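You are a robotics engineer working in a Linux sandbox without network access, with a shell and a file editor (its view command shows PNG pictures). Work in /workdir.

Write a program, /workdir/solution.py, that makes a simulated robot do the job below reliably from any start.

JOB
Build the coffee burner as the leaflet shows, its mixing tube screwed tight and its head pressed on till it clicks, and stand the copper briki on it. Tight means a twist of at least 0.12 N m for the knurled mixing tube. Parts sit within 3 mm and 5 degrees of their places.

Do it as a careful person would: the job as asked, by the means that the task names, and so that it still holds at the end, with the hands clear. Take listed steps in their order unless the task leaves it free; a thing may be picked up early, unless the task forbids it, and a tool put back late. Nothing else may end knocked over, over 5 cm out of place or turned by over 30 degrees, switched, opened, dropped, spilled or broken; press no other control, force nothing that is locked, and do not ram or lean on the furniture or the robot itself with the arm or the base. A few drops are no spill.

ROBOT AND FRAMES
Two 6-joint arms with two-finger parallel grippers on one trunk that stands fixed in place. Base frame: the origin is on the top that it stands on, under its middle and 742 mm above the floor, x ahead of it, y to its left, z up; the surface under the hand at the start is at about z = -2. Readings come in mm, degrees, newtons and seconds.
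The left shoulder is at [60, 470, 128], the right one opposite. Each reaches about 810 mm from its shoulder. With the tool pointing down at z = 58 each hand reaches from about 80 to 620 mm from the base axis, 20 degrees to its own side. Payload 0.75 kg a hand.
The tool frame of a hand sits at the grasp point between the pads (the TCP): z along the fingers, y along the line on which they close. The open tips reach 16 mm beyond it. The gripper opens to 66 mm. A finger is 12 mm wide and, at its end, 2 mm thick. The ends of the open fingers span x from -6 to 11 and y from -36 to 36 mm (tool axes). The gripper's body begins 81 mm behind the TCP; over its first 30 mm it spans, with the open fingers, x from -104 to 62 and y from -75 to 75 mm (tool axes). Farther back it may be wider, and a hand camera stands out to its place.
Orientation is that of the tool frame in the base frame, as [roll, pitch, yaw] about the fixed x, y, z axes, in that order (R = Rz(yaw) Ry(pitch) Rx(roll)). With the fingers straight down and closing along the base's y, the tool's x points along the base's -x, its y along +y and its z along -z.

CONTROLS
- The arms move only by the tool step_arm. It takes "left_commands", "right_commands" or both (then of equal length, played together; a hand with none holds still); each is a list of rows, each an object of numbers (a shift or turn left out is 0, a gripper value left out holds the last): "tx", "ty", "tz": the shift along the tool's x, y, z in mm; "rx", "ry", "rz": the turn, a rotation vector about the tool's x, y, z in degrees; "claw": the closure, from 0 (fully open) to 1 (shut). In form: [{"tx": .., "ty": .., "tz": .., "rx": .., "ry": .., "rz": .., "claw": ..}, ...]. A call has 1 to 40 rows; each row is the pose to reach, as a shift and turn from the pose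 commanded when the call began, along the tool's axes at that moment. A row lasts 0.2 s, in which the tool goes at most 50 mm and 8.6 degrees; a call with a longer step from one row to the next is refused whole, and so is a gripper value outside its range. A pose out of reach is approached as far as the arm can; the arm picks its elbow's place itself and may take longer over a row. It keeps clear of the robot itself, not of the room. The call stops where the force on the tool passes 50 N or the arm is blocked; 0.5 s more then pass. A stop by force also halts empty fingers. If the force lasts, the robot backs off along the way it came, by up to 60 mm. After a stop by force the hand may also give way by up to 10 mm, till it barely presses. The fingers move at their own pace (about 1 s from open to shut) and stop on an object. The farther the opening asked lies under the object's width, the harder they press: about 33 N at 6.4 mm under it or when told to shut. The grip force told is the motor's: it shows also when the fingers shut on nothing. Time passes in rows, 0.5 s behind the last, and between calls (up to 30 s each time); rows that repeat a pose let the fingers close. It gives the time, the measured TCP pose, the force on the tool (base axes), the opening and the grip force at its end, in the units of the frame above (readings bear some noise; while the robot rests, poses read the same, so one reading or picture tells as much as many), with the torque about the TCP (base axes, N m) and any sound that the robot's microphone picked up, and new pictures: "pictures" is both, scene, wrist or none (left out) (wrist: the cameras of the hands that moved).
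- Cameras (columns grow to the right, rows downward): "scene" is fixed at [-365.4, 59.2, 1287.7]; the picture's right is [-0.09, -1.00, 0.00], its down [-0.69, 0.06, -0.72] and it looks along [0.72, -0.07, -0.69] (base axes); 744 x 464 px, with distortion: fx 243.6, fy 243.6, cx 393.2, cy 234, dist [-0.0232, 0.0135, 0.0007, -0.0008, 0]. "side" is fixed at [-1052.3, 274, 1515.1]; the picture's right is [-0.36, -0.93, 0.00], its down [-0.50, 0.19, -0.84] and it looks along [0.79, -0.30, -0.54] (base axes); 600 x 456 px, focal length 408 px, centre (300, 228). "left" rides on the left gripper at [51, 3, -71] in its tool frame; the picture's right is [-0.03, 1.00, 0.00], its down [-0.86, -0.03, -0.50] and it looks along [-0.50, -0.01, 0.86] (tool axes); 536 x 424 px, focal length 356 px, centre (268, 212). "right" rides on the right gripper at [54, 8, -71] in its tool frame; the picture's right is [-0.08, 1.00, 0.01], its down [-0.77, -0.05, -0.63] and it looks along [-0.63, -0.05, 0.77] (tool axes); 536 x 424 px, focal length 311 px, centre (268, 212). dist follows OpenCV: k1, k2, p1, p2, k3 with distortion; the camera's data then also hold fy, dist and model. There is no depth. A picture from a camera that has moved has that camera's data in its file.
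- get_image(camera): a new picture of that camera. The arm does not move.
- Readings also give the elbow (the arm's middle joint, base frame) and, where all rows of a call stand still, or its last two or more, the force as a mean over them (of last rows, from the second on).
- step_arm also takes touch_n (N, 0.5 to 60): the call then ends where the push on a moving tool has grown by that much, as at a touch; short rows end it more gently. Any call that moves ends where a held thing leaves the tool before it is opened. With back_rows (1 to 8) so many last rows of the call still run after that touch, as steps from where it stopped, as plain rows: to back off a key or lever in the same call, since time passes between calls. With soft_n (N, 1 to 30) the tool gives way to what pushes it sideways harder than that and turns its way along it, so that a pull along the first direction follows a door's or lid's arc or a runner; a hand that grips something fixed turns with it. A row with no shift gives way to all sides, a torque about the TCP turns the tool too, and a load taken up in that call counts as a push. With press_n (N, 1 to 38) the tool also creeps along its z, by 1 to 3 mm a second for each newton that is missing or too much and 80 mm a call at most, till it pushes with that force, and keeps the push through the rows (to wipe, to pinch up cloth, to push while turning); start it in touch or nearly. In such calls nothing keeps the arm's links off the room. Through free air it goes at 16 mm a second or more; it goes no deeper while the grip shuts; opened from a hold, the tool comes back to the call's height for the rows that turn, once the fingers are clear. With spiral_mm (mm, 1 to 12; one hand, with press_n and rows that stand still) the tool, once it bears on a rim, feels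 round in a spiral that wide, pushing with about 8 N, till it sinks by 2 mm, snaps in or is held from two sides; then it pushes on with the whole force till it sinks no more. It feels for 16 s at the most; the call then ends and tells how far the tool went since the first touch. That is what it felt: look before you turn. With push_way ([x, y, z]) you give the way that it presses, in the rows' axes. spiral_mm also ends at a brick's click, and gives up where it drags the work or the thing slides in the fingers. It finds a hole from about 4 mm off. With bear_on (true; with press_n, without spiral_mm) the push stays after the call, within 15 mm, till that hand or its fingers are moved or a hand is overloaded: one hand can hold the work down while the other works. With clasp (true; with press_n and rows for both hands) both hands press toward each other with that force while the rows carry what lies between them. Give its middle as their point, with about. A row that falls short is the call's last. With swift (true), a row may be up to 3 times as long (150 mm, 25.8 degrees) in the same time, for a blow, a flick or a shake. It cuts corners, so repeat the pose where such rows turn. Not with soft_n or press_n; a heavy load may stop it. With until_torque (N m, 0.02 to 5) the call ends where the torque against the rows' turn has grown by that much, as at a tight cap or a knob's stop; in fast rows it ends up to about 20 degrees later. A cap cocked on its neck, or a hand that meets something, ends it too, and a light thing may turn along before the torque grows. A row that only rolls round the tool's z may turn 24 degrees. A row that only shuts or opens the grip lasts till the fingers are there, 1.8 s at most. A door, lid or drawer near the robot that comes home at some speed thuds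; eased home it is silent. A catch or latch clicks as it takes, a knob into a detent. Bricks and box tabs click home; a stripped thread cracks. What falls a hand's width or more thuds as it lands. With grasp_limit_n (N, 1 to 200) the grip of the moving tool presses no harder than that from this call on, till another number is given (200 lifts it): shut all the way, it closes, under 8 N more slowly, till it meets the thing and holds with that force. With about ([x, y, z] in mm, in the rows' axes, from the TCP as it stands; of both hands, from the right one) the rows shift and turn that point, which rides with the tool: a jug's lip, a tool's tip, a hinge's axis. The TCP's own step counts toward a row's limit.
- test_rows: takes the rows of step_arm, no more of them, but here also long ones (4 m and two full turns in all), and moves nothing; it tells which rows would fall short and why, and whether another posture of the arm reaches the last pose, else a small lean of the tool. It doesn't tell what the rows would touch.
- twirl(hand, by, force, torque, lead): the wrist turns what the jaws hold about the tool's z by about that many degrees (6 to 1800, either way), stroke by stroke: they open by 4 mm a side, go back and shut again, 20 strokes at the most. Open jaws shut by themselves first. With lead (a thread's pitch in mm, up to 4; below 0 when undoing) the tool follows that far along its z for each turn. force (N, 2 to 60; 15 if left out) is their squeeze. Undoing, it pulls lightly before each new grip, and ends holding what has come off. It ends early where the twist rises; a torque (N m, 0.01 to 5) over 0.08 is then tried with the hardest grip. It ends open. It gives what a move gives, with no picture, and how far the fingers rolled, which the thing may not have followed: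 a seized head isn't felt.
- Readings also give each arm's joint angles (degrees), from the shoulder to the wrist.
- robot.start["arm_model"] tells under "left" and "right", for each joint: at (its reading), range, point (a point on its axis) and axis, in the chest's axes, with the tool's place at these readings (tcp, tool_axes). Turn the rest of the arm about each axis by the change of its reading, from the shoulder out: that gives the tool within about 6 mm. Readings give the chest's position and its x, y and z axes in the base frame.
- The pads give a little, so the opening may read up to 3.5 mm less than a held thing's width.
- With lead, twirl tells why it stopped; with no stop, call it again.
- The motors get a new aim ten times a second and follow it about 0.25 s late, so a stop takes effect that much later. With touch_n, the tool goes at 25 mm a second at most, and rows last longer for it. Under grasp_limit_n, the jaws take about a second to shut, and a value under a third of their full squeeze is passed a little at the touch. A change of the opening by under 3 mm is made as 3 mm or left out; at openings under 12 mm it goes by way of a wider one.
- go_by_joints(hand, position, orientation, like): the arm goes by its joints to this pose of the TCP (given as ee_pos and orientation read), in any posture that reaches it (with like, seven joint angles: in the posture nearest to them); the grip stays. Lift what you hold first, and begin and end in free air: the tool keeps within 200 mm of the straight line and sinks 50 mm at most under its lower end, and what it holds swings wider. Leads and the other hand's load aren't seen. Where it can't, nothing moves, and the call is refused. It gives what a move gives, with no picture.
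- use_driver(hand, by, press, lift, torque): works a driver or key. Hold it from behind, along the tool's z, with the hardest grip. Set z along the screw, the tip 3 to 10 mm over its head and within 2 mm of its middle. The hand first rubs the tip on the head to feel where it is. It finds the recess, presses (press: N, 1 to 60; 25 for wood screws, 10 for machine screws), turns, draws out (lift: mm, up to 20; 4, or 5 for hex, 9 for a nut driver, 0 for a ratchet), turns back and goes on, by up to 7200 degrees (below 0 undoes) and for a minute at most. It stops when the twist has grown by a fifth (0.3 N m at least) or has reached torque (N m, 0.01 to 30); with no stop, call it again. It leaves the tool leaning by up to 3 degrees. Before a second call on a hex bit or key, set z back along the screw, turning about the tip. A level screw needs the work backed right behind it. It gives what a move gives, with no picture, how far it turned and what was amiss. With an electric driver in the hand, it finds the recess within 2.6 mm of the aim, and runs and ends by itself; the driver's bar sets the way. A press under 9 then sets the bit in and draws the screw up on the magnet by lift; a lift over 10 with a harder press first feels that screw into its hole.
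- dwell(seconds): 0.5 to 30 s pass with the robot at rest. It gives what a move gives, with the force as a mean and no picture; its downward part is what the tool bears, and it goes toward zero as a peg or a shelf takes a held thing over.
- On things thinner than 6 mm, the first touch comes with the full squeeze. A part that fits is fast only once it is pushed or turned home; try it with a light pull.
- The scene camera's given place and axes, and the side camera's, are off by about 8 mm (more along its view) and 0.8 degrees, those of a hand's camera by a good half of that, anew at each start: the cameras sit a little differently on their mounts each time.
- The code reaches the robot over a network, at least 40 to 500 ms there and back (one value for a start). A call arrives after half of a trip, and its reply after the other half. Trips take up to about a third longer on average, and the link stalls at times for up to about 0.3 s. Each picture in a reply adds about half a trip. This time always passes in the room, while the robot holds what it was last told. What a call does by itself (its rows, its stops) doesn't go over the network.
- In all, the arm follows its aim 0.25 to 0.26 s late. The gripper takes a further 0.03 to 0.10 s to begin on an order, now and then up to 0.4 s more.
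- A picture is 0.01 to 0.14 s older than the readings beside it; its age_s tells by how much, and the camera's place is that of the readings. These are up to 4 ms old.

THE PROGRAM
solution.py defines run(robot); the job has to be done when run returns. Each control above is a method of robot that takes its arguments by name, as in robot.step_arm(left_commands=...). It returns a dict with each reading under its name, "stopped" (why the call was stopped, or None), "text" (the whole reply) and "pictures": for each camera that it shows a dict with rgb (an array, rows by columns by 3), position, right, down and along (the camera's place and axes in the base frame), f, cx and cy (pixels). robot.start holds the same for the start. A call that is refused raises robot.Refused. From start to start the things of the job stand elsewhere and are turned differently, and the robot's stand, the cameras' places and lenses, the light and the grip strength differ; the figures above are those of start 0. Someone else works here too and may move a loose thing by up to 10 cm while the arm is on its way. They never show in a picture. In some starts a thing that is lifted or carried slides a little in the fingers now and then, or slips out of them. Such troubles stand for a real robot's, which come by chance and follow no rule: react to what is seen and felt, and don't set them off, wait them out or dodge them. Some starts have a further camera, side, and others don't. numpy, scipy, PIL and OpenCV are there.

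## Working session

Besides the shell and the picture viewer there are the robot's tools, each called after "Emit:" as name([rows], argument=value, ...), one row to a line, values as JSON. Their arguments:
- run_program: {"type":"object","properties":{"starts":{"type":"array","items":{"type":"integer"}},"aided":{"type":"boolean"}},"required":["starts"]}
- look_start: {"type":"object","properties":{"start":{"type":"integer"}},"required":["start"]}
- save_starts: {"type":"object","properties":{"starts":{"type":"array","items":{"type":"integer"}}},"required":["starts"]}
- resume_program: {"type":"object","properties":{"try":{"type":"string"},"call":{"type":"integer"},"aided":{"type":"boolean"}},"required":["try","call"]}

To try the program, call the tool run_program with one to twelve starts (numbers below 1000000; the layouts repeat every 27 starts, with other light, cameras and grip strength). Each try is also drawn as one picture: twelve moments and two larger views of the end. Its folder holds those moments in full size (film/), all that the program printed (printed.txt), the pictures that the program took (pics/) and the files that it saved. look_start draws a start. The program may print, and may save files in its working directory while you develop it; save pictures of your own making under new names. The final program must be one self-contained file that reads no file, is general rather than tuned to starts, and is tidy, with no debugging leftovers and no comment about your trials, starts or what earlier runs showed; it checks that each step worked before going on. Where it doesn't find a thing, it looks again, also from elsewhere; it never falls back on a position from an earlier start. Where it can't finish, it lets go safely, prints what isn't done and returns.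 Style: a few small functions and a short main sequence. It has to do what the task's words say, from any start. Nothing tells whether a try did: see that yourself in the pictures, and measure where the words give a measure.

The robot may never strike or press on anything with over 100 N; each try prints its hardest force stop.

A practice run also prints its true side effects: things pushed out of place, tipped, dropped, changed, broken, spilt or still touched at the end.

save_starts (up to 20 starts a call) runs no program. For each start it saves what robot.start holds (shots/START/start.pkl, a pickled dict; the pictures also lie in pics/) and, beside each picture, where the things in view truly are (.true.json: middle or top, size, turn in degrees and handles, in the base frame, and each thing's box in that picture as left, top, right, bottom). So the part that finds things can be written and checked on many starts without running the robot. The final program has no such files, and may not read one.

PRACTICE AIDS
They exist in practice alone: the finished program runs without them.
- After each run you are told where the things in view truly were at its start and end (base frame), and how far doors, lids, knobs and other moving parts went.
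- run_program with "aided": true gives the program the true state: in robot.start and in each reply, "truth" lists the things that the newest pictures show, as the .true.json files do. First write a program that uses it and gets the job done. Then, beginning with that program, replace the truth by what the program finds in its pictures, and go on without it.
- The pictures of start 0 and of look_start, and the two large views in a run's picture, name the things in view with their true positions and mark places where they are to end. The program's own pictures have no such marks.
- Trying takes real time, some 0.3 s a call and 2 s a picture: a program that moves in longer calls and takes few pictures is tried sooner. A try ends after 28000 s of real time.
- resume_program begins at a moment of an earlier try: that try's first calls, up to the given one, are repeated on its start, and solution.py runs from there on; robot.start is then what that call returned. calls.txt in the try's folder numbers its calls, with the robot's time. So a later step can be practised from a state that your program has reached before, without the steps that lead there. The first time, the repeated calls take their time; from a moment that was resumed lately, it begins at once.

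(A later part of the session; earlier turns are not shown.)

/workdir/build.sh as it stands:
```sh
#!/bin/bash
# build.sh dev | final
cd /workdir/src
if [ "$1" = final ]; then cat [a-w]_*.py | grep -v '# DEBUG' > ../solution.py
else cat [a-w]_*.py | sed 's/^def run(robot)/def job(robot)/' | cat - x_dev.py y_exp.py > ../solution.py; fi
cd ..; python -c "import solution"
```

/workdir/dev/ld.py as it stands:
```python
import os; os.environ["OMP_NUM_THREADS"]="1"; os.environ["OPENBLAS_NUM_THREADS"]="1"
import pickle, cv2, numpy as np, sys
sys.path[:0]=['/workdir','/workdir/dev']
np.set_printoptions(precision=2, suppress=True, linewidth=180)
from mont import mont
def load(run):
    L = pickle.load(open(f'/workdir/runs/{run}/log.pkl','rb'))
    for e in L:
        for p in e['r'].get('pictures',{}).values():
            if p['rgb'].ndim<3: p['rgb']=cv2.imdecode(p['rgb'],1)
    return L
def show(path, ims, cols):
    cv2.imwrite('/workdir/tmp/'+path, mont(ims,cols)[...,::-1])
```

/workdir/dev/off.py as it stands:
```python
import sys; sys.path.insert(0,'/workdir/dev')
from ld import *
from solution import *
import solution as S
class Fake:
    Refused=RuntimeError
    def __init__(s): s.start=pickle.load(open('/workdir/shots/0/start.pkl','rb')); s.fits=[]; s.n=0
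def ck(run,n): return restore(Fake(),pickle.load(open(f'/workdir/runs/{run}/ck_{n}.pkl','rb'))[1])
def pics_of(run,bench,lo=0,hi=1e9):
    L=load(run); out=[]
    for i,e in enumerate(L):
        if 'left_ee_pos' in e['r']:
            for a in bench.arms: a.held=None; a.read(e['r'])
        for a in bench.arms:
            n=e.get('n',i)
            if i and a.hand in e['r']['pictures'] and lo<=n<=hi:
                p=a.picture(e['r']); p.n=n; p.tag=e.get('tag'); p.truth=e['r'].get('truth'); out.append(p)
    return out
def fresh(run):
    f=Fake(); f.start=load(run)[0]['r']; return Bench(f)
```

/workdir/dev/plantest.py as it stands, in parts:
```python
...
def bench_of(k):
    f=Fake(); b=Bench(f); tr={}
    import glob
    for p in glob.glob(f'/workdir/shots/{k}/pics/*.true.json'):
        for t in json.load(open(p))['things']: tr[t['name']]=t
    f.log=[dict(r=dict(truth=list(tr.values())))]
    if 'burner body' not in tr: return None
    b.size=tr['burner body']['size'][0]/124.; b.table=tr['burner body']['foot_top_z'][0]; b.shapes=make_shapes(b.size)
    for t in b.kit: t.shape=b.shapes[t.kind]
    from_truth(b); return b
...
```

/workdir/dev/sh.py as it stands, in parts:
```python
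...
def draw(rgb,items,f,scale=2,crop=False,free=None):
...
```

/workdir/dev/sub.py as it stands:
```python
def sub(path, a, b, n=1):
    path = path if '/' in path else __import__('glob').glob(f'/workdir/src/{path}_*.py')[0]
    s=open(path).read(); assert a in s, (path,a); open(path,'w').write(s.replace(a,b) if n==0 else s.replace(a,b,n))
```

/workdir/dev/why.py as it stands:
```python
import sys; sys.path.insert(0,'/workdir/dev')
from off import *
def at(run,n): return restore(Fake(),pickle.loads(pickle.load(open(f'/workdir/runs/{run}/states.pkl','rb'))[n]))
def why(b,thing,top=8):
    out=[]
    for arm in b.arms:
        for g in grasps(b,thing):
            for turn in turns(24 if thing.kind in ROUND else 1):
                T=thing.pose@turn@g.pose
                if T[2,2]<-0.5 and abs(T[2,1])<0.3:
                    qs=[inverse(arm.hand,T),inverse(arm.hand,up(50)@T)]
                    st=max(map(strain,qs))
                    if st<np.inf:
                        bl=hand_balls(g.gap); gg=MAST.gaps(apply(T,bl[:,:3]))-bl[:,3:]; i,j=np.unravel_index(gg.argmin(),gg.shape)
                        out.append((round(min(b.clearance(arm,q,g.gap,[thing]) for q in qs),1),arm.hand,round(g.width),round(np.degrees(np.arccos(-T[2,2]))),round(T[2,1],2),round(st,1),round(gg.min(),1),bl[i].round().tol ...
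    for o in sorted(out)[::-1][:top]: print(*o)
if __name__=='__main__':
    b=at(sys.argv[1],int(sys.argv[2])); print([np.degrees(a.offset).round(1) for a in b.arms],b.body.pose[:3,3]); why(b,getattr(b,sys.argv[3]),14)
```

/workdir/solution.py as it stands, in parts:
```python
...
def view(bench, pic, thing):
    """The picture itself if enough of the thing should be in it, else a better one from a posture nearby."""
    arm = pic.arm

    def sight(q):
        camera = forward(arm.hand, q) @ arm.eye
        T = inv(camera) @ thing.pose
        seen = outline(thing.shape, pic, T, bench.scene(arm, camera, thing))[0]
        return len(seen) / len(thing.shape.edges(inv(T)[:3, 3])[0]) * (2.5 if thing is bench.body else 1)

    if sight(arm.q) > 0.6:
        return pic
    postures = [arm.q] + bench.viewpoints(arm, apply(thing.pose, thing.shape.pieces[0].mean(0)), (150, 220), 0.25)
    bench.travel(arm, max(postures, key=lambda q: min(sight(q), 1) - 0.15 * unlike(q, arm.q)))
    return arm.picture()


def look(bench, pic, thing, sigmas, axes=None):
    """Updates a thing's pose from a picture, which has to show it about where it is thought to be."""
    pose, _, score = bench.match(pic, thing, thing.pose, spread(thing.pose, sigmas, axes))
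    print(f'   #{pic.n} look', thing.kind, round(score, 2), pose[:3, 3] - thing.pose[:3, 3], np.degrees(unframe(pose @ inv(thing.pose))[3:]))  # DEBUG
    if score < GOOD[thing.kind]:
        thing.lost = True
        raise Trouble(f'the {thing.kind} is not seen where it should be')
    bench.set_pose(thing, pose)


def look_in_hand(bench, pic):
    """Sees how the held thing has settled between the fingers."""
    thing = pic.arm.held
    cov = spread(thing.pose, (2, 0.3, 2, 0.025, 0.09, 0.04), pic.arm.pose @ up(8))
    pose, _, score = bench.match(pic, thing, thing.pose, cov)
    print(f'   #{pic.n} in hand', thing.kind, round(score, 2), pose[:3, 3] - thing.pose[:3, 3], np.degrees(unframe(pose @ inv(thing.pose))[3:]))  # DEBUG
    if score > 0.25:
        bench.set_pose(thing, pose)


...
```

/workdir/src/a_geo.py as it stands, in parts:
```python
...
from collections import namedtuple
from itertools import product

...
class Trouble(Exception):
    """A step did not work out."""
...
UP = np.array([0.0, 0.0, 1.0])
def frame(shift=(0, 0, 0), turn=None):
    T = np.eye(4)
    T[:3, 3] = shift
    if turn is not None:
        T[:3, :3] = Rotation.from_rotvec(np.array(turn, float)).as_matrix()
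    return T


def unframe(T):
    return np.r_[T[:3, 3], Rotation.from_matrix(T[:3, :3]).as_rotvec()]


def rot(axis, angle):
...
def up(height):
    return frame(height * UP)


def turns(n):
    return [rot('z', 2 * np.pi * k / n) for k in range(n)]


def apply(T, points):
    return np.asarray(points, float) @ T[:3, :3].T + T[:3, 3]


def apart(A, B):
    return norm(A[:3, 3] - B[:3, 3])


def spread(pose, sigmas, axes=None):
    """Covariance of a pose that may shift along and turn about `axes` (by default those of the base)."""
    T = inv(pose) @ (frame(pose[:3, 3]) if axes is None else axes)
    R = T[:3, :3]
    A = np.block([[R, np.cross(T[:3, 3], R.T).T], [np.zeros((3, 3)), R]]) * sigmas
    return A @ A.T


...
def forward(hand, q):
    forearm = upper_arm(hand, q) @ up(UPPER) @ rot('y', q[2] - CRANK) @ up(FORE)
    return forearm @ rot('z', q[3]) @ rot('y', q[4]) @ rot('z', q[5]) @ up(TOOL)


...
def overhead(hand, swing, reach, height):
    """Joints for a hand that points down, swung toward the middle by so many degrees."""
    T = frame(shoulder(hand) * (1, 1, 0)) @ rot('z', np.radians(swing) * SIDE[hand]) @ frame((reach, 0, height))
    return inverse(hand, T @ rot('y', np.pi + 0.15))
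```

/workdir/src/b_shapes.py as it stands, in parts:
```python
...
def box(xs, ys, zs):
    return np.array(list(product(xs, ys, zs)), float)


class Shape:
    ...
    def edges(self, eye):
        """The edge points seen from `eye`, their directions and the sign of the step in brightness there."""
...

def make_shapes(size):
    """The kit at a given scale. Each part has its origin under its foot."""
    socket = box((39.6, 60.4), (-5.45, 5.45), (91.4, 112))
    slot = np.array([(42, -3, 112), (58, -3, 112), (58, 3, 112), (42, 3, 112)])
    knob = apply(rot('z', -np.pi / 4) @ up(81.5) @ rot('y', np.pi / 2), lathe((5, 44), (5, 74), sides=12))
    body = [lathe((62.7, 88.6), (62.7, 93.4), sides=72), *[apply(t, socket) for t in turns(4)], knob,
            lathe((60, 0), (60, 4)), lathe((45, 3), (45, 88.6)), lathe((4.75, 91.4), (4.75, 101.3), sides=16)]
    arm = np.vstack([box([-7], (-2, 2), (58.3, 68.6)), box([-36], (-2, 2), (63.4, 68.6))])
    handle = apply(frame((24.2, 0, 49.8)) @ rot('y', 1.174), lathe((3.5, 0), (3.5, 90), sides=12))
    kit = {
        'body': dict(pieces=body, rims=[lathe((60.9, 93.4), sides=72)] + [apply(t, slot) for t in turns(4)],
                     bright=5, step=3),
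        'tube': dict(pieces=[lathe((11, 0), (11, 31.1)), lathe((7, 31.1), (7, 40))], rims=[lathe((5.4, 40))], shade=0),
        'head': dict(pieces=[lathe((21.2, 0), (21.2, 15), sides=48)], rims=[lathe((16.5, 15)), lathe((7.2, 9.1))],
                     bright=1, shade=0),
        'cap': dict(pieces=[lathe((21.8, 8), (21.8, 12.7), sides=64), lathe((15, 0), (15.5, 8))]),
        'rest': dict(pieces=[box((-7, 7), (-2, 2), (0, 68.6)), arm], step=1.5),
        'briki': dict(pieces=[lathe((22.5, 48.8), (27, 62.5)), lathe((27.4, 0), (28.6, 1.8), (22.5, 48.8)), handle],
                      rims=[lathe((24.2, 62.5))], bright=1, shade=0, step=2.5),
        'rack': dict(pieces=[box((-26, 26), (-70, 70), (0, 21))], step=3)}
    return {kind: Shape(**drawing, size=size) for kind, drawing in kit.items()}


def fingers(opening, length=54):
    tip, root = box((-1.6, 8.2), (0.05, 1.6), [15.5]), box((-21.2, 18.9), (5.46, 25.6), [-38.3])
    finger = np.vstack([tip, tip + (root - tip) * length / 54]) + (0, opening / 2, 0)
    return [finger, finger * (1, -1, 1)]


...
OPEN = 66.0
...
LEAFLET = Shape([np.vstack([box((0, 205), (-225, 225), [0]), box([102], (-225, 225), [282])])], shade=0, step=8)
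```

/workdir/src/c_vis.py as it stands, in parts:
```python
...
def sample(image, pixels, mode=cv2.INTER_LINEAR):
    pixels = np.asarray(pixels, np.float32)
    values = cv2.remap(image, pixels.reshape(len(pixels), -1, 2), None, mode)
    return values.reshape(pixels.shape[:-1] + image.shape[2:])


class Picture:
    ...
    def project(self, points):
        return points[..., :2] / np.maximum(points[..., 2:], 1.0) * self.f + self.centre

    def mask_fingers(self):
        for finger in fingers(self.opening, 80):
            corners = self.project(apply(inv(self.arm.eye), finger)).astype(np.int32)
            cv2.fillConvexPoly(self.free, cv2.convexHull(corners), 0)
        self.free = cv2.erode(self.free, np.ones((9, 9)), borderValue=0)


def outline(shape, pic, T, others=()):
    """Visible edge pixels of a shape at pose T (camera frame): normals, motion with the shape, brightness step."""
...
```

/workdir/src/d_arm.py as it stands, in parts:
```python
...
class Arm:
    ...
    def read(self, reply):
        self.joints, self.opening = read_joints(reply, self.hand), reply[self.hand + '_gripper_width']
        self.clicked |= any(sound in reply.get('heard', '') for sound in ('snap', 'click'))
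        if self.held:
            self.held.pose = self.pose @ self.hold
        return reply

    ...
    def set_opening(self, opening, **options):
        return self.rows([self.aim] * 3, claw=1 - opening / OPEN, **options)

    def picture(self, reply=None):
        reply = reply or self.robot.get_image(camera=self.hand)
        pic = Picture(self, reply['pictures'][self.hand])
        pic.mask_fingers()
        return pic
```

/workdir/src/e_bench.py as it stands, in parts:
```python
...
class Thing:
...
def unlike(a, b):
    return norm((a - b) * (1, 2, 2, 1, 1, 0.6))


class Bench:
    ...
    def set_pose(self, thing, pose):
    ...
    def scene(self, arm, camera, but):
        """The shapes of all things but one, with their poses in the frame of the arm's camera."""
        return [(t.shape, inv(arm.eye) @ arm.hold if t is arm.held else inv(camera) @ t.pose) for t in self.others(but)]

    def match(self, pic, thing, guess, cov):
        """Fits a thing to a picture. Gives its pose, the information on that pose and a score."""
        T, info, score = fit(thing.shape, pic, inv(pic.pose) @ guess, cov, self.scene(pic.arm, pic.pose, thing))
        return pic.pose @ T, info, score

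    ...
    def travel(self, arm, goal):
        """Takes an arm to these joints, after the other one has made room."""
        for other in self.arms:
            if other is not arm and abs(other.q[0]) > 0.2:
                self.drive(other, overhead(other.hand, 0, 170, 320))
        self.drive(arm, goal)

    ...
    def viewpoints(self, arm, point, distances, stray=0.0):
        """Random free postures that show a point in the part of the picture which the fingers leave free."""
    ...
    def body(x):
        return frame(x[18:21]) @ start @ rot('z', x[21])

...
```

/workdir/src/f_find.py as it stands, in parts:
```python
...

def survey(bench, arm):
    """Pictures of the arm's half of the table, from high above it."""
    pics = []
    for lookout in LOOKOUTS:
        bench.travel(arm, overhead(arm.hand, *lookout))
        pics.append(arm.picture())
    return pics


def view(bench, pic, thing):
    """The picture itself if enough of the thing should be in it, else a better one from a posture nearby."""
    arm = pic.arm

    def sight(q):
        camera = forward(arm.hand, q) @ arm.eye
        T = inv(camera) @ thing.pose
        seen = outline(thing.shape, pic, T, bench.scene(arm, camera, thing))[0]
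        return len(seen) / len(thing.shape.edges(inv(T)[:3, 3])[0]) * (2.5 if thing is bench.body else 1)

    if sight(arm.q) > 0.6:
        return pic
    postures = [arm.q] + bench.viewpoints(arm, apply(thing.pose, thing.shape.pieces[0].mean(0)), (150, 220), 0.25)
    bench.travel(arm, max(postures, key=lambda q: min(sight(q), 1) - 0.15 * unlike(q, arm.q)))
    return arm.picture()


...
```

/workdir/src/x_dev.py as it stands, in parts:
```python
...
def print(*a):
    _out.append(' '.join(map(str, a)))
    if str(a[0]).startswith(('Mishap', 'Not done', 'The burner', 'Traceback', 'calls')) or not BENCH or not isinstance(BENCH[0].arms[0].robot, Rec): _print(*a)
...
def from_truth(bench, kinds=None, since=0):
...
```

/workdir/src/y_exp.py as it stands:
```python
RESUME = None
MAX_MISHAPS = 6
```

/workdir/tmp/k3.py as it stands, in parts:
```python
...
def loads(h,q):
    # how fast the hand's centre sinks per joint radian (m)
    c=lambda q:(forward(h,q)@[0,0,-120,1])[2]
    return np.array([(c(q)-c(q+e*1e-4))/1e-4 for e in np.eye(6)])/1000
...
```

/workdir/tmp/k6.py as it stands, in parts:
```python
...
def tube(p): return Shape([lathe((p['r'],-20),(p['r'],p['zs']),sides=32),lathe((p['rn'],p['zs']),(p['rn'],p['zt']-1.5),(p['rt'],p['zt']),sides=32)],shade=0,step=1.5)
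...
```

View /workdir/tmp/a.png

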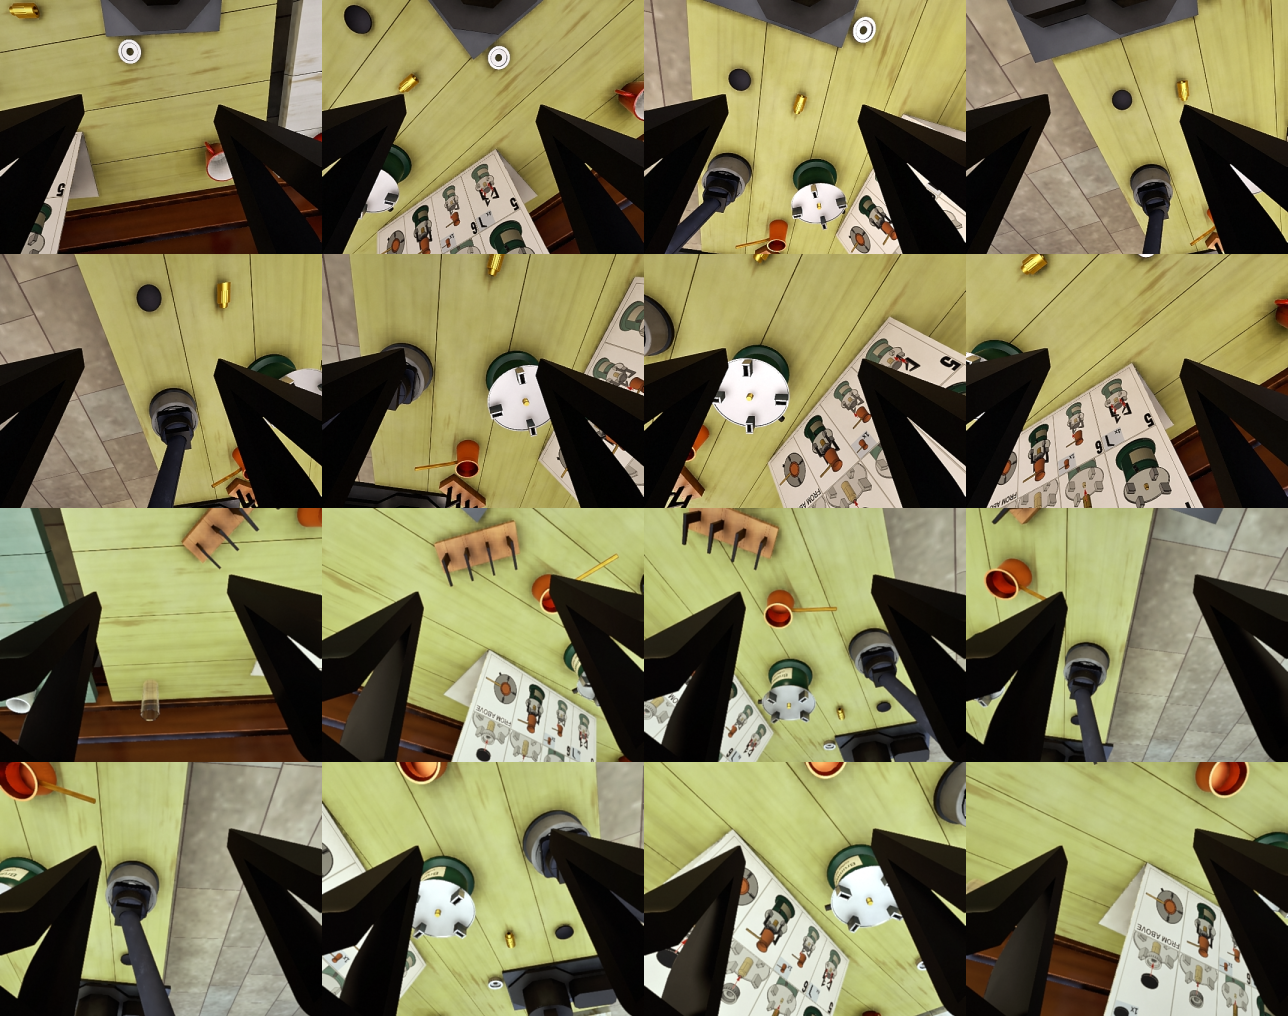

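```bash
cd /workdir && python - <<'E'
import sys,glob,json
import numpy as np
bad=0
for k in list(range(40))+list(range(100,120)):
    for p in glob.glob(f'shots/{k}/pics/*.true.json'):
        T=json.load(open(p))['things']; y={t['yaw'] for t in T if 'rest' in t['name']}
        if len(y)>1 and max(y)-min(y)>2: print(k,y)
sys.path.insert(0,'dev')
from sub import sub
sub('c','''    def mask_fingers(self):
        for finger in fingers(self.opening, 80):
            corners = self.project(apply(inv(self.arm.eye), finger)).astype(np.int32)
            cv2.fillConvexPoly(self.free, cv2.convexHull(corners), 0)
        self.free = cv2.erode(self.free, np.ones((9, 9)), borderValue=0)
''','''    def without(self, pieces):
        """What is left free by these convex pieces (camera frame)."""
        free = self.free.copy()
        for piece in pieces:
            cv2.fillConvexPoly(free, cv2.convexHull(self.project(piece).clip(-3e4, 3e4).astype(np.int32)), 0)
        return cv2.erode(free, np.ones((9, 9)), borderValue=0)

    def mask_fingers(self):
        self.free = self.without([apply(inv(self.arm.eye), finger) for finger in fingers(self.opening, 80)])
''')
sub('b','''        'rack': dict(pieces=[box((-26, 26), (-70, 70), (0, 21))], step=3)}
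''','''        'rack': dict(pieces=[block], step=3),
        'full rack': dict(pieces=[block] + [piece + slot for slot in SLOTS for piece in rest], step=3)}
''')
sub('b',"'rest': dict(pieces=[box((-7, 7), (-2, 2), (0, 68.6)), arm], step=1.5)","'rest': dict(pieces=rest, step=1.5)")
sub('b',"    handle = apply(","    rest, block = [box((-7, 7), (-2, 2), (0, 68.6)), arm], box((-26, 26), (-70, 70), (0, 21))\n    handle = apply(")
sub('b',"def make_shapes(size):","SLOTS = box([0], (-54, -18, 18, 54), [5])  # where the pot rests stand in their rack\n\n\ndef make_shapes(size):")
sub('b',"[piece + slot for slot in SLOTS","[piece + place for place in SLOTS")
sub('f','''def view(bench, pic, thing):''','''def resting_ways(thing):
    """How a thing may stand or lie on the table, with its middle at the origin."""
    count = {'head': 1, 'cap': 1, 'body': 16, 'tube': 16, 'briki': 16}.get(thing.kind, 36)
    high = thing.shape.high
    way = frame((-high[2] / 2, 0, high[0])) @ rot('y', np.pi / 2) if thing.kind == 'tube' else np.eye(4)
    return [turn @ way for turn in turns(count)]


def tint_maps(bench, pics, thing, heights):
    """Level maps of how much more of a thing's tint than the table the pictures show there."""
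    sums, counts = np.zeros((2, len(heights), *GRID.shape[:2]), np.float32)
    for pic in pics:
        free = pic.without([apply(T, p) for shape, T in bench.scene(pic.arm, pic.pose, thing) for p in shape.pieces])
        tint = cv2.blur(pic.tone @ np.float32(TINTS[thing.kind]), (3, 3))
        for k, height in enumerate([0, *heights]):
            points = apply(inv(pic.pose), GRID + (bench.table + height) * UP)
            weight = sample(free, pic.project(points), cv2.INTER_NEAREST) * (400 / norm(points, axis=2)) ** 2
            values = sample(tint, pic.project(points))
            if k:
                sums[k - 1] += weight * np.maximum(0, values - plain)
                counts[k - 1] += weight
            else:
                plain = pic.plain @ TINTS[thing.kind]
    return sums / (counts + 0.3)


def likely_poses(bench, pics, thing, count):
    """Poses on the table at which the thing's sections stand out most from their surroundings."""
    ways, scores = resting_ways(thing), []
    corners = apply(ways[0], thing.shape.corners)
    heights = bench.size * np.array(LEVELS[thing.kind])
    maps = tint_maps(bench, pics, thing, heights)
    ring = 8 + 0.15 * np.ptp(corners[:, :2], axis=0).min()
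    steps = 4 * np.arange(-(n := int(norm(corners[:, :2], axis=1).max() + ring) // 4 + 1), n + 1)
    for way in ways:
        gaps = [thing.shape.gaps(apply(inv(way), box(steps, steps, [h]))).min(1).reshape(len(steps), -1) for h in heights]
        zones = [(gap < 2, (gap > 4) & (gap < 4 + ring)) for gap in gaps]
        scores.append(sum(cv2.filter2D(m, -1, a / a.sum() - b / b.sum()) for m, (a, b) in zip(maps, zones)))
    scores, found = np.array(scores), []
    for _ in range(count):
        way, i, j = np.unravel_index(scores.argmax(), scores.shape)
        found.append((scores.max() / len(heights), frame(GRID[i, j] + bench.table * UP), ways[way]))
        scores[:, norm(GRID - GRID[i, j], axis=2) < 30] = -np.inf
    return found


def view(bench, pic, thing):''')
sub('f','''

def survey(''','''GRID = box(np.arange(-130, 700, 4), np.arange(-560, 560, 4), [0]).reshape(-1, 280, 3)
WHITE, DARK, BRASS, COPPER = (-1, 0, 2), (-1, 0, 0), (0.6, 0.6, -1), (1, -1, 0)
TINTS = {'body': WHITE, 'leaflet': WHITE, 'head': WHITE, 'cap': DARK, 'full rack': DARK, 'tube': BRASS, 'briki': COPPER}
LEVELS = {'body': [91], 'leaflet': [10, 80, 160], 'head': [14], 'cap': [10], 'full rack': [30, 48, 66], 'tube': [11], 'briki': [10, 35, 60]}


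def survey(''')
E
./build.sh; cat > dev/det.py <<'E'
import sys,glob,time; sys.path.insert(0,'/workdir/dev')
from why import *
NAMES={'body':'burner body','tube':'knurled mixing tube','head':'burner head','cap':'flame cap','briki':'copper briki','rack':'pot rest rack','leaflet':'leaflet'}
def setup(run,cal=True):
    L=load(run); st=pickle.load(open(f'/workdir/runs/{run}/states.pkl','rb'))
    ns=[e['n'] for e in L[1:] if e['r']['pictures']]
    n=next(n for n in sorted(st) if np.any(pickle.loads(st[n])['arms'][0]['offset'])) if cal else ns[15]+1
    b=at(run,n); P=[]
    for e in L:
        if 'left_ee_pos' in e['r']:
            for a in b.arms: a.held=None; a.read(e['r'])
        if e['n']>n: break
        if e['n']:
            for a in b.arms:
                if a.hand in e['r']['pictures']: p=a.picture(e['r']); p.n=e['n']; P.append(p)
    b.arms[0].robot.log=[e for e in L if e['n']<=ns[15]]; from_truth(b)
    truth={t.kind:t.pose for t in b.kit+[b.leaflet]}
    for t in b.kit+[b.leaflet]: t.pose=None
    return b,P,truth
RUNS=['024_start44','024_start45','024_start6','023_start9','023_start8','023_start1','016_start21']
E
python - <<'E'
import sys; sys.path.insert(0,'/workdir/dev')
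from det import *
ims=[]
for run in RUNS:
    out=run
    for cal in (0,1):
        b,P,tr=setup(run,cal); P=P[:16]
        for a in b.arms:
            pts=box(np.arange(0,350,20),np.arange(-340,340,20),[0]); v=[]
            for p in P:
                if p.arm is a: px=p.project(apply(inv(p.pose),pts)); v.append(sample(p.tone,px)[sample(p.free,px,0)>0])
            for p in P:
                if p.arm is a: p.plain=np.median(np.vstack(v),0)
        full=Thing('full rack',b.shapes['full rack']); tr['full rack']=tr['rack']
        if cal: b.body.pose=tr['body']
        for t in ([b.leaflet,b.briki,b.cap,b.head,full,b.tube] if cal else [b.body,b.leaflet]):
            t0=time.time(); F=likely_poses(b,P,t,3)
            ref=tr[t.kind]@up(20 if t.kind=='tube' else 0)
            out+='\n  %s '%t.kind+' '.join('%.0f/%dmm'%(s,norm((T[:3,3]-ref[:3,3])[:2])) for s,T,w in F)
            if t.kind in('leaflet','full rack','body'): out+=' yaw %d'%np.degrees(unframe(inv(tr[t.kind])@F[0][2])[5])
            t.pose=tr[t.kind]
            if t is full: b.rack.pose=t.pose
    print(out.replace('\n  ',' | '))
E
```

```text
024_start44 | body 104/6mm 70/36mm 64/33mm yaw 103 | leaflet 34/36mm 34/197mm 32/62mm yaw 29 | leaflet 33/53mm 33/217mm 32/231mm yaw 40 | briki 56/5mm 26/30mm 24/31mm | cap 110/2mm 49/653mm 46/635mm | head 109/2mm 36/57mm 36/158mm | full rack 71/7mm 57/41mm 54/32mm yaw -3 | tube 30/1mm 4/32mm 4/597mm
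024_start45 | body 82/13mm 53/39mm 49/23mm yaw -147 | leaflet 21/70mm 21/135mm 19/72mm yaw -2 | leaflet 19/65mm 19/138mm 17/76mm yaw -2 | briki 42/3mm 21/884mm 13/33mm | cap 134/0mm 65/232mm 64/196mm | head 103/4mm 23/127mm 18/137mm | full rack 90/1mm 74/459mm 73/463mm yaw -3 | tube 38/1mm 6/33mm 4/28mm
024_start6 | body 108/15mm 70/44mm 66/29mm yaw -80 | leaflet 28/32mm 28/175mm 27/50mm yaw 24 | leaflet 28/10mm 27/189mm 27/43mm yaw 4 | briki 35/5mm 12/764mm 11/34mm | cap 73/2mm 46/570mm 42/532mm | head 104/2mm 24/133mm 19/565mm | full rack 73/2mm 57/34mm 55/30mm yaw -1 | tube 36/4mm 5/924mm 2/34mm
023_start9 | body 94/16mm 59/28mm 54/28mm yaw -29 | leaflet 21/229mm 21/26mm 20/41mm yaw 175 | leaflet 23/32mm 23/175mm 23/2mm yaw 15 | briki 35/3mm 15/30mm 13/34mm | cap 121/1mm 49/550mm 49/585mm | head 124/4mm 40/243mm 31/726mm | full rack 81/3mm 67/36mm 64/37mm yaw 4 | tube 16/2mm 4/658mm 4/151mm
023_start8 | body 59/17mm 45/19mm 42/49mm yaw 171 | leaflet 21/674mm 21/621mm 21/645mm yaw -10 | leaflet 21/674mm 21/621mm 20/645mm yaw -10 | briki 39/3mm 13/899mm 10/33mm | cap 106/1mm 39/520mm 38/355mm | head 91/2mm 34/738mm 22/706mm | full rack 75/2mm 58/38mm 51/37mm yaw 0 | tube 55/2mm 9/28mm 7/34mm
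023_start1 | body 85/10mm 56/23mm 55/33mm yaw 173 | leaflet 23/200mm 23/8mm 22/23mm yaw -173 | leaflet 24/191mm 24/13mm 23/154mm yaw -173 | briki 41/6mm 15/878mm 12/26mm | cap 123/2mm 58/671mm 53/333mm | head 82/4mm 56/663mm 15/501mm | full rack 78/7mm 61/328mm 60/30mm yaw -2 | tube 18/2mm 4/639mm 4/711mm
016_start21 | body 91/17mm 68/23mm 57/41mm yaw -8 | leaflet 21/75mm 21/127mm 20/34mm yaw -2 | leaflet 20/154mm 20/25mm 20/180mm yaw 168 | briki 33/4mm 12/30mm 9/33mm | cap 121/2mm 56/309mm 53/270mm | head 104/3mm 25/645mm 19/135mm | full rack 79/4mm 60/30mm 58/39mm yaw -2 | tube 18/4mm 4/516mm 4/559mm
```

```bash
cd /workdir && python - <<'E'
import sys; sys.path.insert(0,'/workdir/dev')
from sub import sub
s=open('src/f_find.py').read()
a=s.index("def tint_maps"); b=s.index("def likely_poses")
s=s[:a]+'''def tint_maps(bench, pics, thing, heights):
    """Level maps of how much more of a thing's tint than the table's the pictures show there."""
    sums, counts = np.zeros((2, len(heights), *GRID.shape[:2]), np.float32)
    for pic in pics:
        free = pic.without([apply(T, p) for shape, T in bench.scene(pic.arm, pic.pose, thing) for p in shape.pieces])
        tint = np.maximum(0, cv2.blur((pic.tone - pic.arm.table_tone) @ np.float32(TINTS[thing.kind]), (3, 3)))
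        for k, height in enumerate(heights):
            points = apply(inv(pic.pose), GRID + (bench.table + height) * UP)
            weight = sample(free, pic.project(points), cv2.INTER_NEAREST) * (400 / norm(points, axis=2)) ** 2
            sums[k] += weight * sample(tint, pic.project(points))
            counts[k] += weight
    return sums / (counts + 0.3)


def table_tone(pics):
    """The colour that fills most of the space between the arms."""
    tones = []
    for pic in pics:
        pixels = pic.project(apply(inv(pic.pose), box(range(0, 350, 20), range(-340, 340, 20), [0])))
        tones.append(sample(pic.tone, pixels)[sample(pic.free, pixels, cv2.INTER_NEAREST) > 0])
    return np.median(np.vstack(tones), 0)


'''+s[b:]
open('src/f_find.py','w').write(s)
sub('/workdir/dev/det.py',"    b.arms[0].robot.log=","    for a in b.arms: a.table_tone=table_tone([p for p in P[:16] if p.arm is a])\n    b.arms[0].robot.log=")
E
./build.sh; python - <<'E'
import sys; sys.path.insert(0,'/workdir/dev')
from det import *
ims=[]
for run in RUNS[:6]:
    b,P,tr=setup(run,0); b.body.pose=tr['body']
    m=tint_maps(b,P,b.leaflet,[5])[0]; im=cv2.cvtColor((m*2.5).clip(0,255).astype(np.uint8),cv2.COLOR_GRAY2RGB)
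    c=apply(tr['leaflet'],LEAFLET.corners); cv2.polylines(im,[cv2.convexHull(np.c_[(c[:,1]+560)/4,(c[:,0]+130)/4].astype(np.int32))],True,(255,0,0))
    ims.append(im[::-1,::-1])
show('a.png',ims,3)
E
```

```text
(no output)
```

View /workdir/tmp/a.png

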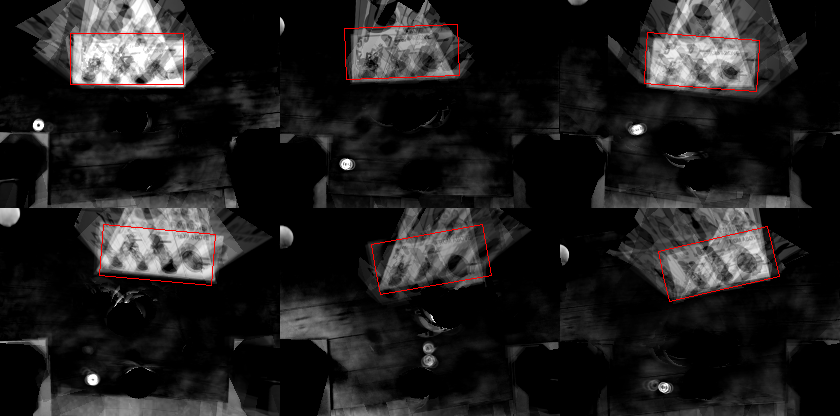

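```bash
cd /workdir && cat > src/f_find.py <<'E'
# ---------------------------------------------------------------- finding things

Looks = namedtuple('Looks', 'tint levels ways good')
WHITE, DARK, BRASS, COPPER = (-1, 0, 2), (-1, 0, 0), (0.6, 0.6, -1), (1, -1, 0)
# For each kind: the weights of red, green and blue that set it off from the table, the heights at which to seek
# that tint, the ways in which it may rest on the table, and the share of its outline that has to match.
LOOKS = {'body': Looks(WHITE, [91], turns(16), 0.5),
         'leaflet': Looks(WHITE, [5], [rot('z', angle) for angle in np.linspace(-0.9, 0.9, 37)], 0),
         'briki': Looks(COPPER, [10, 35, 60], turns(16), 0.45),
         'cap': Looks(DARK, [10], turns(1), 0.55),
         'head': Looks(WHITE, [14], turns(1), 0.42),
         'full rack': Looks(DARK, [30, 48, 66], turns(36), 0.45),
         'tube': Looks(BRASS, [11], [turn @ rot('y', np.pi / 2) @ up(-20) for turn in turns(16)], 0.42),
         'rest': Looks(DARK, [2], [t @ rot('x', a) @ up(-40) for t in turns(24) for a in (np.pi / 2, -np.pi / 2)], 0.42)}
GRID = box(range(-140, 560, 4), range(-560, 560, 4), [0]).reshape(-1, 280, 3)
LOOKOUTS = [(10, 160, 320), (45, 160, 320), (80, 160, 320), (112, 160, 320),
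            (106, 270, 290), (82, 340, 280), (62, 340, 280), (40, 270, 300)]


def survey(bench, arm):
    """Pictures of the arm's half of the table from high above it, each time from somewhat other places."""
    pics = []
    arm.set_opening(OPEN)
    for lookout in LOOKOUTS:
        bench.travel(arm, overhead(arm.hand, *lookout) + bench.rng.uniform(-1, 1, 6) * (0.08, 0, 0, 0, 0, 0.3))
        pics.append(arm.picture())
    return pics


def table_tone(pics):
    """The colour that fills most of the space between the arms."""
    tones = []
    for pic in pics:
        pixels = pic.project(apply(inv(pic.pose), box(range(0, 350, 20), range(-340, 340, 20), [0])))
        tones.append(sample(pic.tone, pixels)[sample(pic.free, pixels, cv2.INTER_NEAREST) > 0])
    return np.median(np.vstack(tones), 0)


def tint_map(bench, pics, thing, height):
    """A level map of how much more of a thing's tint than the table's the pictures show there."""
    total, count = 0, 0.3
    for pic in pics:
        free = pic.without([apply(T, p) for shape, T in bench.scene(pic.arm, pic.pose, thing) for p in shape.pieces])
        tint = cv2.blur((pic.tone - pic.arm.table_tone) @ np.float32(LOOKS[thing.kind].tint), (3, 3)).clip(0)
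        points = apply(inv(pic.pose), GRID + (bench.table + height) * UP)
        weight = sample(free, pic.project(points), cv2.INTER_NEAREST) * (400 / norm(points, axis=2)) ** 2
        total, count = total + weight * sample(tint, pic.project(points)), count + weight
    return total / count


def likely_poses(bench, pics, thing):
    """For the three spots where the thing's sections stand out most, its poses there, the likeliest first."""
    shape, looks = thing.shape, LOOKS[thing.kind]
    ways = [up(-apply(way, shape.corners)[:, 2].min()) @ way for way in looks.ways]
    ring = 12 + 0.15 * (shape.high - shape.low)[:2].min()
    reach = int(norm(apply(ways[0], shape.corners)[:, :2], axis=1).max() + ring) // 4 * 4
    steps, scores = range(-reach, reach + 1, 4), np.zeros((len(ways), *GRID.shape[:2]))
    for height in bench.size * np.array(looks.levels):
        tint = tint_map(bench, pics, thing, height)
        for way, score in zip(ways, scores):
            points = apply(inv(way), box(steps, steps, [height]))
            gap = np.where(points[:, 0] < 80, shape.gaps(points).min(1), np.inf).reshape(len(steps), -1)
            inside, around = gap < 2, (gap > 4) & (gap < ring)
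            score += cv2.filter2D(tint, -1, inside / inside.sum() - around / around.sum())
    for _ in range(3):
        near = norm(GRID - GRID.reshape(-1, 3)[scores.max(0).argmax()], axis=2) < 20
        spots, best = GRID[near][scores[:, near].argmax(1)], scores[:, near].max(1)
        yield [frame(spots[k] + bench.table * UP) @ ways[k] for k in np.argsort(-best)[:16]]
        scores[:, cv2.dilate(near.astype(np.uint8), np.ones((7, 7))) > 0] = -np.inf


def sight(bench, pic, camera, thing, pose):
    """The share of a thing's outline that this picture would show with the camera at another pose."""
    T = inv(camera) @ pose
    seen = outline(thing.shape, pic, T, bench.scene(pic.arm, camera, thing))[0]
    return len(seen) / len(thing.shape.edges(inv(T)[:3, 3])[0])


def best_match(bench, pics, thing, poses, doubt):
    """Fits these poses at one spot to the pictures that show it best. Gives the best mean score and its pose."""
    shares = np.array([np.mean([sight(bench, pic, pic.pose, thing, pose) for pose in poses[::5]]) for pic in pics])
    order = np.argsort(-shares ** 2 / [apart(pic.pose, poses[0]) for pic in pics])
    pics = [pics[k] for k in order if shares[k] > 0.5 * shares.max()]
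    if shares.max() < 0.3:
        return 0, poses[0]

    def rate(pose, count):
        middle = frame(apply(pose, thing.shape.pieces[0].mean(0)))
        cov = spread(pose, (doubt, doubt, doubt / 3, doubt / 500, doubt / 500, 0.13), middle)
        fits = [bench.match(pic, thing, pose, cov) for pic in pics[:count]]
        return np.mean([score for _, _, score in fits]), max(fits, key=lambda f: f[2])[0]

    finalists = sorted((rate(pose, 2) for pose in poses), key=lambda r: -r[0])[:5]
    return max((rate(pose, 5) for _, pose in finalists), key=lambda r: r[0])


def search(bench, pics, thing, places=(), doubt=5):
    """Finds a thing at one of these places, or else anywhere on the table."""
    for poses in chain([[place] for place in places], likely_poses(bench, pics, thing)):
        score, pose = best_match(bench, pics, thing, poses, doubt)
        print('   search', thing.kind, round(score, 2), pose[:3, 3])  # DEBUG
        if score > LOOKS[thing.kind].good:
            thing.lost = False
            return bench.set_pose(thing, pose)
    raise Trouble(f'the {thing.kind} is not found')


def find_knob(bench, pics):
    """Turns the body's pose by quarter turns till its dark knob is on the side where the pictures show it."""
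    def brightness(pose):
        knob, tones = bench.size * apply(rot('z', -np.pi / 4), box((66, 69, 72), [0], [81.5])), []
        for pic in pics:
            T = inv(pic.pose) @ pose
            pixels = pic.project(apply(T, knob))
            tones += list(sample(pic.tone, pixels)[sample(pic.free, pixels, cv2.INTER_NEAREST) > 0, 0])
        return np.mean(tones)

    print('   knob', [round(brightness(bench.body.pose @ turn)) for turn in turns(4)])  # DEBUG
    bench.set_pose(bench.body, min((bench.body.pose @ turn for turn in turns(4)), key=brightness))


def view(bench, pic, thing):
    """The picture itself if enough of the thing should be in it, else a better one from a posture nearby."""
    arm, enough = pic.arm, 0.4 if thing is bench.body else 1

    def share(q):
        return min(1, sight(bench, pic, forward(arm.hand, q) @ arm.eye, thing, thing.pose) / enough)

    if share(arm.q) > 0.6:
        return pic
    postures = [arm.q] + bench.viewpoints(arm, apply(thing.pose, thing.shape.pieces[0].mean(0)), (150, 220), 0.25)
    bench.travel(arm, max(postures, key=lambda q: share(q) - 0.15 * unlike(q, arm.q)))
    return arm.picture()


def look(bench, pic, thing, sigmas, axes=None):
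    """Updates a thing's pose from a picture, which has to show it about where it is thought to be."""
    pose, _, score = bench.match(pic, thing, thing.pose, spread(thing.pose, sigmas, axes))
    print(f'   #{pic.n} look', thing.kind, round(score, 2), pose[:3, 3] - thing.pose[:3, 3], np.degrees(unframe(pose @ inv(thing.pose))[3:]))  # DEBUG
    if score < LOOKS[thing.kind].good:
        thing.lost = True
        raise Trouble(f'the {thing.kind} is not seen where it should be')
    bench.set_pose(thing, pose)


def look_in_hand(bench, pic):
    """Sees how the held thing has settled between the fingers."""
    thing = pic.arm.held
    cov = spread(thing.pose, (2, 0.3, 2, 0.025, 0.09, 0.04), pic.arm.pose @ up(8))
    pose, _, score = bench.match(pic, thing, thing.pose, cov)
    print(f'   #{pic.n} in hand', thing.kind, round(score, 2), pose[:3, 3] - thing.pose[:3, 3], np.degrees(unframe(pose @ inv(thing.pose))[3:]))  # DEBUG
    if score > 0.25:
        bench.set_pose(thing, pose)


def look_at_body(bench, pic, turn=0.04):
    look(bench, pic, bench.body, (4, 4, 1, 0.003, 0.003, turn), bench.body.pose @ up(100))


def find_lost(bench):
    pass


def get_bearings(bench):
    pass


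E
sed -i 's/^from itertools import product/from itertools import chain, product/' src/a_geo.py; ./build.sh
cat > tmp/t.py <<'E'
import sys; sys.path.insert(0,'/workdir/dev')
from det import *
S.print=lambda *a:LOG.append(a)
for run in RUNS[int(sys.argv[1])::2]:
    out=run
    for cal in (0,1):
        b,PP,tr=setup(run,cal); P=PP[:16]
        full=Thing('full rack',b.shapes['full rack']); tr['full rack']=tr['rack']
        for t in ([b.body,b.leaflet,b.briki,b.cap,b.head,full,b.tube] if cal else [b.leaflet,b.body]):
            t0=time.time(); LOG=[]
            try:
                if t is b.leaflet: t.pose=next(likely_poses(b,P,t))[0]
                else: search(b,P,t,doubt=5 if cal else 18)
            except Trouble: out+=' FAIL'; t.pose=tr[t.kind]
            m=up(20 if t.kind=='tube' else 0); d=unframe(inv(tr[t.kind]@m)@t.pose@m)
            out+=' | %s %s %dmm %d° %.0fs'%(t.kind,[float(l[2]) for l in LOG],d[0] if t is b.leaflet else norm(d[:3]),np.degrees(norm(d[3:])),time.time()-t0)
            if t is full: b.rack.pose=t.pose
        if cal: b.body.pose=at(run,PP[-1].n+1).body.pose; LOG=[]; find_knob(b,PP[16:]); out+=str(LOG)
    print(out,flush=True)
E
python tmp/t.py 0 & python tmp/t.py 1; wait
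```

```text
Traceback (most recent call last):
  File "/workdir/tmp/t.py", line 19, in <module>
    print(out,flush=True)
    ~~~~~^^^^^^^^^^^^^^^^
TypeError: print() got an unexpected keyword argument 'flush'
Traceback (most recent call last):
  File "/workdir/tmp/t.py", line 19, in <module>
    print(out,flush=True)
    ~~~~~^^^^^^^^^^^^^^^^
TypeError: print() got an unexpected keyword argument 'flush'
```

```bash
cd /workdir && sed -i 's/^import solution as S$/import solution as S\nfrom builtins import print/' dev/off.py && (python tmp/t.py 0 & python tmp/t.py 1; wait)
```

```text
024_start44 | leaflet [] -7mm 2° 1s | body [0.64] 5mm 2° 8s | body [0.65] 1mm 0° 5s | leaflet [] 5mm 0° 1s | briki [0.84] 5mm 0° 4s | cap [0.95] 2mm 147° 0s | head [0.81] 0mm 95° 0s | full rack [0.71] 4mm 0° 5s | tube [0.77] 2mm 178° 3s[('   knob', [322, 378, 384, 389])]
024_start45 | leaflet [] -12mm 0° 1s | body [0.7] 19mm 2° 8s | body [0.71] 2mm 0° 5s | leaflet [] 0mm 0° 1s | briki [0.9] 3mm 1° 4s | cap [0.98] 2mm 116° 0s | head [0.84] 1mm 110° 0s | full rack [0.83] 4mm 0° 5s | tube [0.78] 2mm 0° 2s[('   knob', [331, 372, 375, 389])]
024_start6 | leaflet [] -17mm 1° 1s | body [0.65] 30mm 3° 8s | body [0.65] 1mm 0° 4s | leaflet [] 2mm 1° 1s | briki [0.81] 1mm 0° 4s | cap [0.9] 1mm 157° 0s | head [0.77] 1mm 83° 0s | full rack [0.69] 3mm 0° 4s | tube [0.7] 2mm 0° 2s[('   knob', [278, 368, 380, 332])]
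023_start9 | leaflet [] 16mm 0° 1s | body [0.57] 25mm 3° 7s | body [0.57] 1mm 0° 5s | leaflet [] 2mm 0° 1s | briki [0.8] 0mm 0° 4s | cap [0.9] 2mm 123° 0s | head [0.74] 1mm 151° 0s | full rack [0.82] 3mm 0° 5s | tube [0.72] 2mm 1° 2s[('   knob', [312, 390, 377, 368])]
023_start1 | leaflet [] 2mm 1° 1s | body [0.68] 21mm 3° 8s | body [0.67] 4mm 0° 5s | leaflet [] -1mm 1° 1s | briki [0.89] 5mm 0° 4s | cap [0.98] 3mm 66° 0s | head [0.89] 4mm 172° 0s | full rack [0.86] 5mm 0° 5s | tube [0.76] 2mm 0° 2s[('   knob', [293, 345, 341, 367])]
023_start8 | leaflet [] -107mm 7° 1s | body [0.51] 28mm 4° 8s | body [0.52] 1mm 0° 6s | leaflet [] 2mm 1° 1s | briki [0.77] 1mm 0° 4s | cap [0.83] 3mm 52° 0s | head [0.67] 2mm 97° 0s | full rack [0.69] 1mm 0° 6s | tube [0.71] 4mm 0° 3s[('   knob', [298, 344, 371, 394])]
016_start21 | leaflet [] -12mm 3° 1s | body [0.57] 21mm 3° 9s | body [0.57] 6mm 0° 6s | leaflet [] -4mm 0° 1s | briki [0.85] 6mm 2° 5s | cap [0.88] 4mm 72° 0s | head [0.71] 3mm 116° 1s | full rack [0.86] 5mm 0° 5s | tube [0.45] 3mm 0° 2s[('   knob', [284, 332, 370, 360])]
```

```bash
cd /workdir && cat > tmp/t.py <<'E'
import sys; sys.path.insert(0,'/workdir/dev')
from det import *
from sh import draw
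ims=[]
for run in RUNS[int(sys.argv[1])::2]:
    out=run
    for cal in (0,1):
        b,PP,tr=setup(run,cal); P=PP[:16]
        full=Thing('full rack',b.shapes['full rack']); tr['full rack']=tr['rack']
        for t in ([b.body,b.leaflet,b.briki,b.cap,b.head,full,b.tube] if cal else [b.body]):
            if t is b.leaflet: t.pose=next(likely_poses(b,P,t))[0]; continue
            R=[best_match(b,P,t,p,5 if cal else 18) for p in likely_poses(b,P,t)]
            out+=' | %s '%t.kind+' '.join('%.2f'%r[0] for i,r in enumerate(R) if not i or apart(r[1],R[0][1])>25); t.pose=R[0][1]
            if t is full: b.rack.pose=t.pose; out+=' flip %.2f'%best_match(b,P,Thing('full rack',t.shape),[t.pose@rot('z',np.pi)],5)[0]
        fl=b.tube.pose@up(31*b.size)@rot('x',np.pi); out+=' flip %.2f'%best_match(b,P,b.tube,[fl],5)[0] if cal else ''
        if cal and run=='016_start21':
            for p in P:
                if sight(b,p,p.pose,b.tube,b.tube.pose)>.5:
                    T,_,s=b.match(p,b.tube,b.tube.pose,spread(b.tube.pose,(5,5,2,.01,.01,.1))); im=cv2.resize(draw(p.rgb,[(b.tube.shape,inv(p.pose)@T,[])],p.f,scale=3,crop=True),(200,200)); cv2.putText(im,'%.2f'%s,(3,14),0,.5,(0,0,255),1); ims.append(im)
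            show('a.png',ims,6)
    print(out,flush=True)
E
python tmp/t.py 0 & python tmp/t.py 1; wait
```

```text
Traceback (most recent call last):
  File "/workdir/tmp/t.py", line 15, in <module>
    fl=b.tube.pose@up(31*b.size)@rot('x',np.pi); out+=' flip %.2f'%best_match(b,P,b.tube,[fl],5)[0] if cal else ''
       ~~~~~~~~~~~^~~~~~~~~~~~~~
ValueError: matmul: Input operand 0 does not have enough dimensions (has 0, gufunc core with signature (n?,k),(k,m?)->(n?,m?) requires 1)
Traceback (most recent call last):
  File "/workdir/tmp/t.py", line 15, in <module>
    fl=b.tube.pose@up(31*b.size)@rot('x',np.pi); out+=' flip %.2f'%best_match(b,P,b.tube,[fl],5)[0] if cal else ''
       ~~~~~~~~~~~^~~~~~~~~~~~~~
ValueError: matmul: Input operand 0 does not have enough dimensions (has 0, gufunc core with signature (n?,k),(k,m?)->(n?,m?) requires 1)
```

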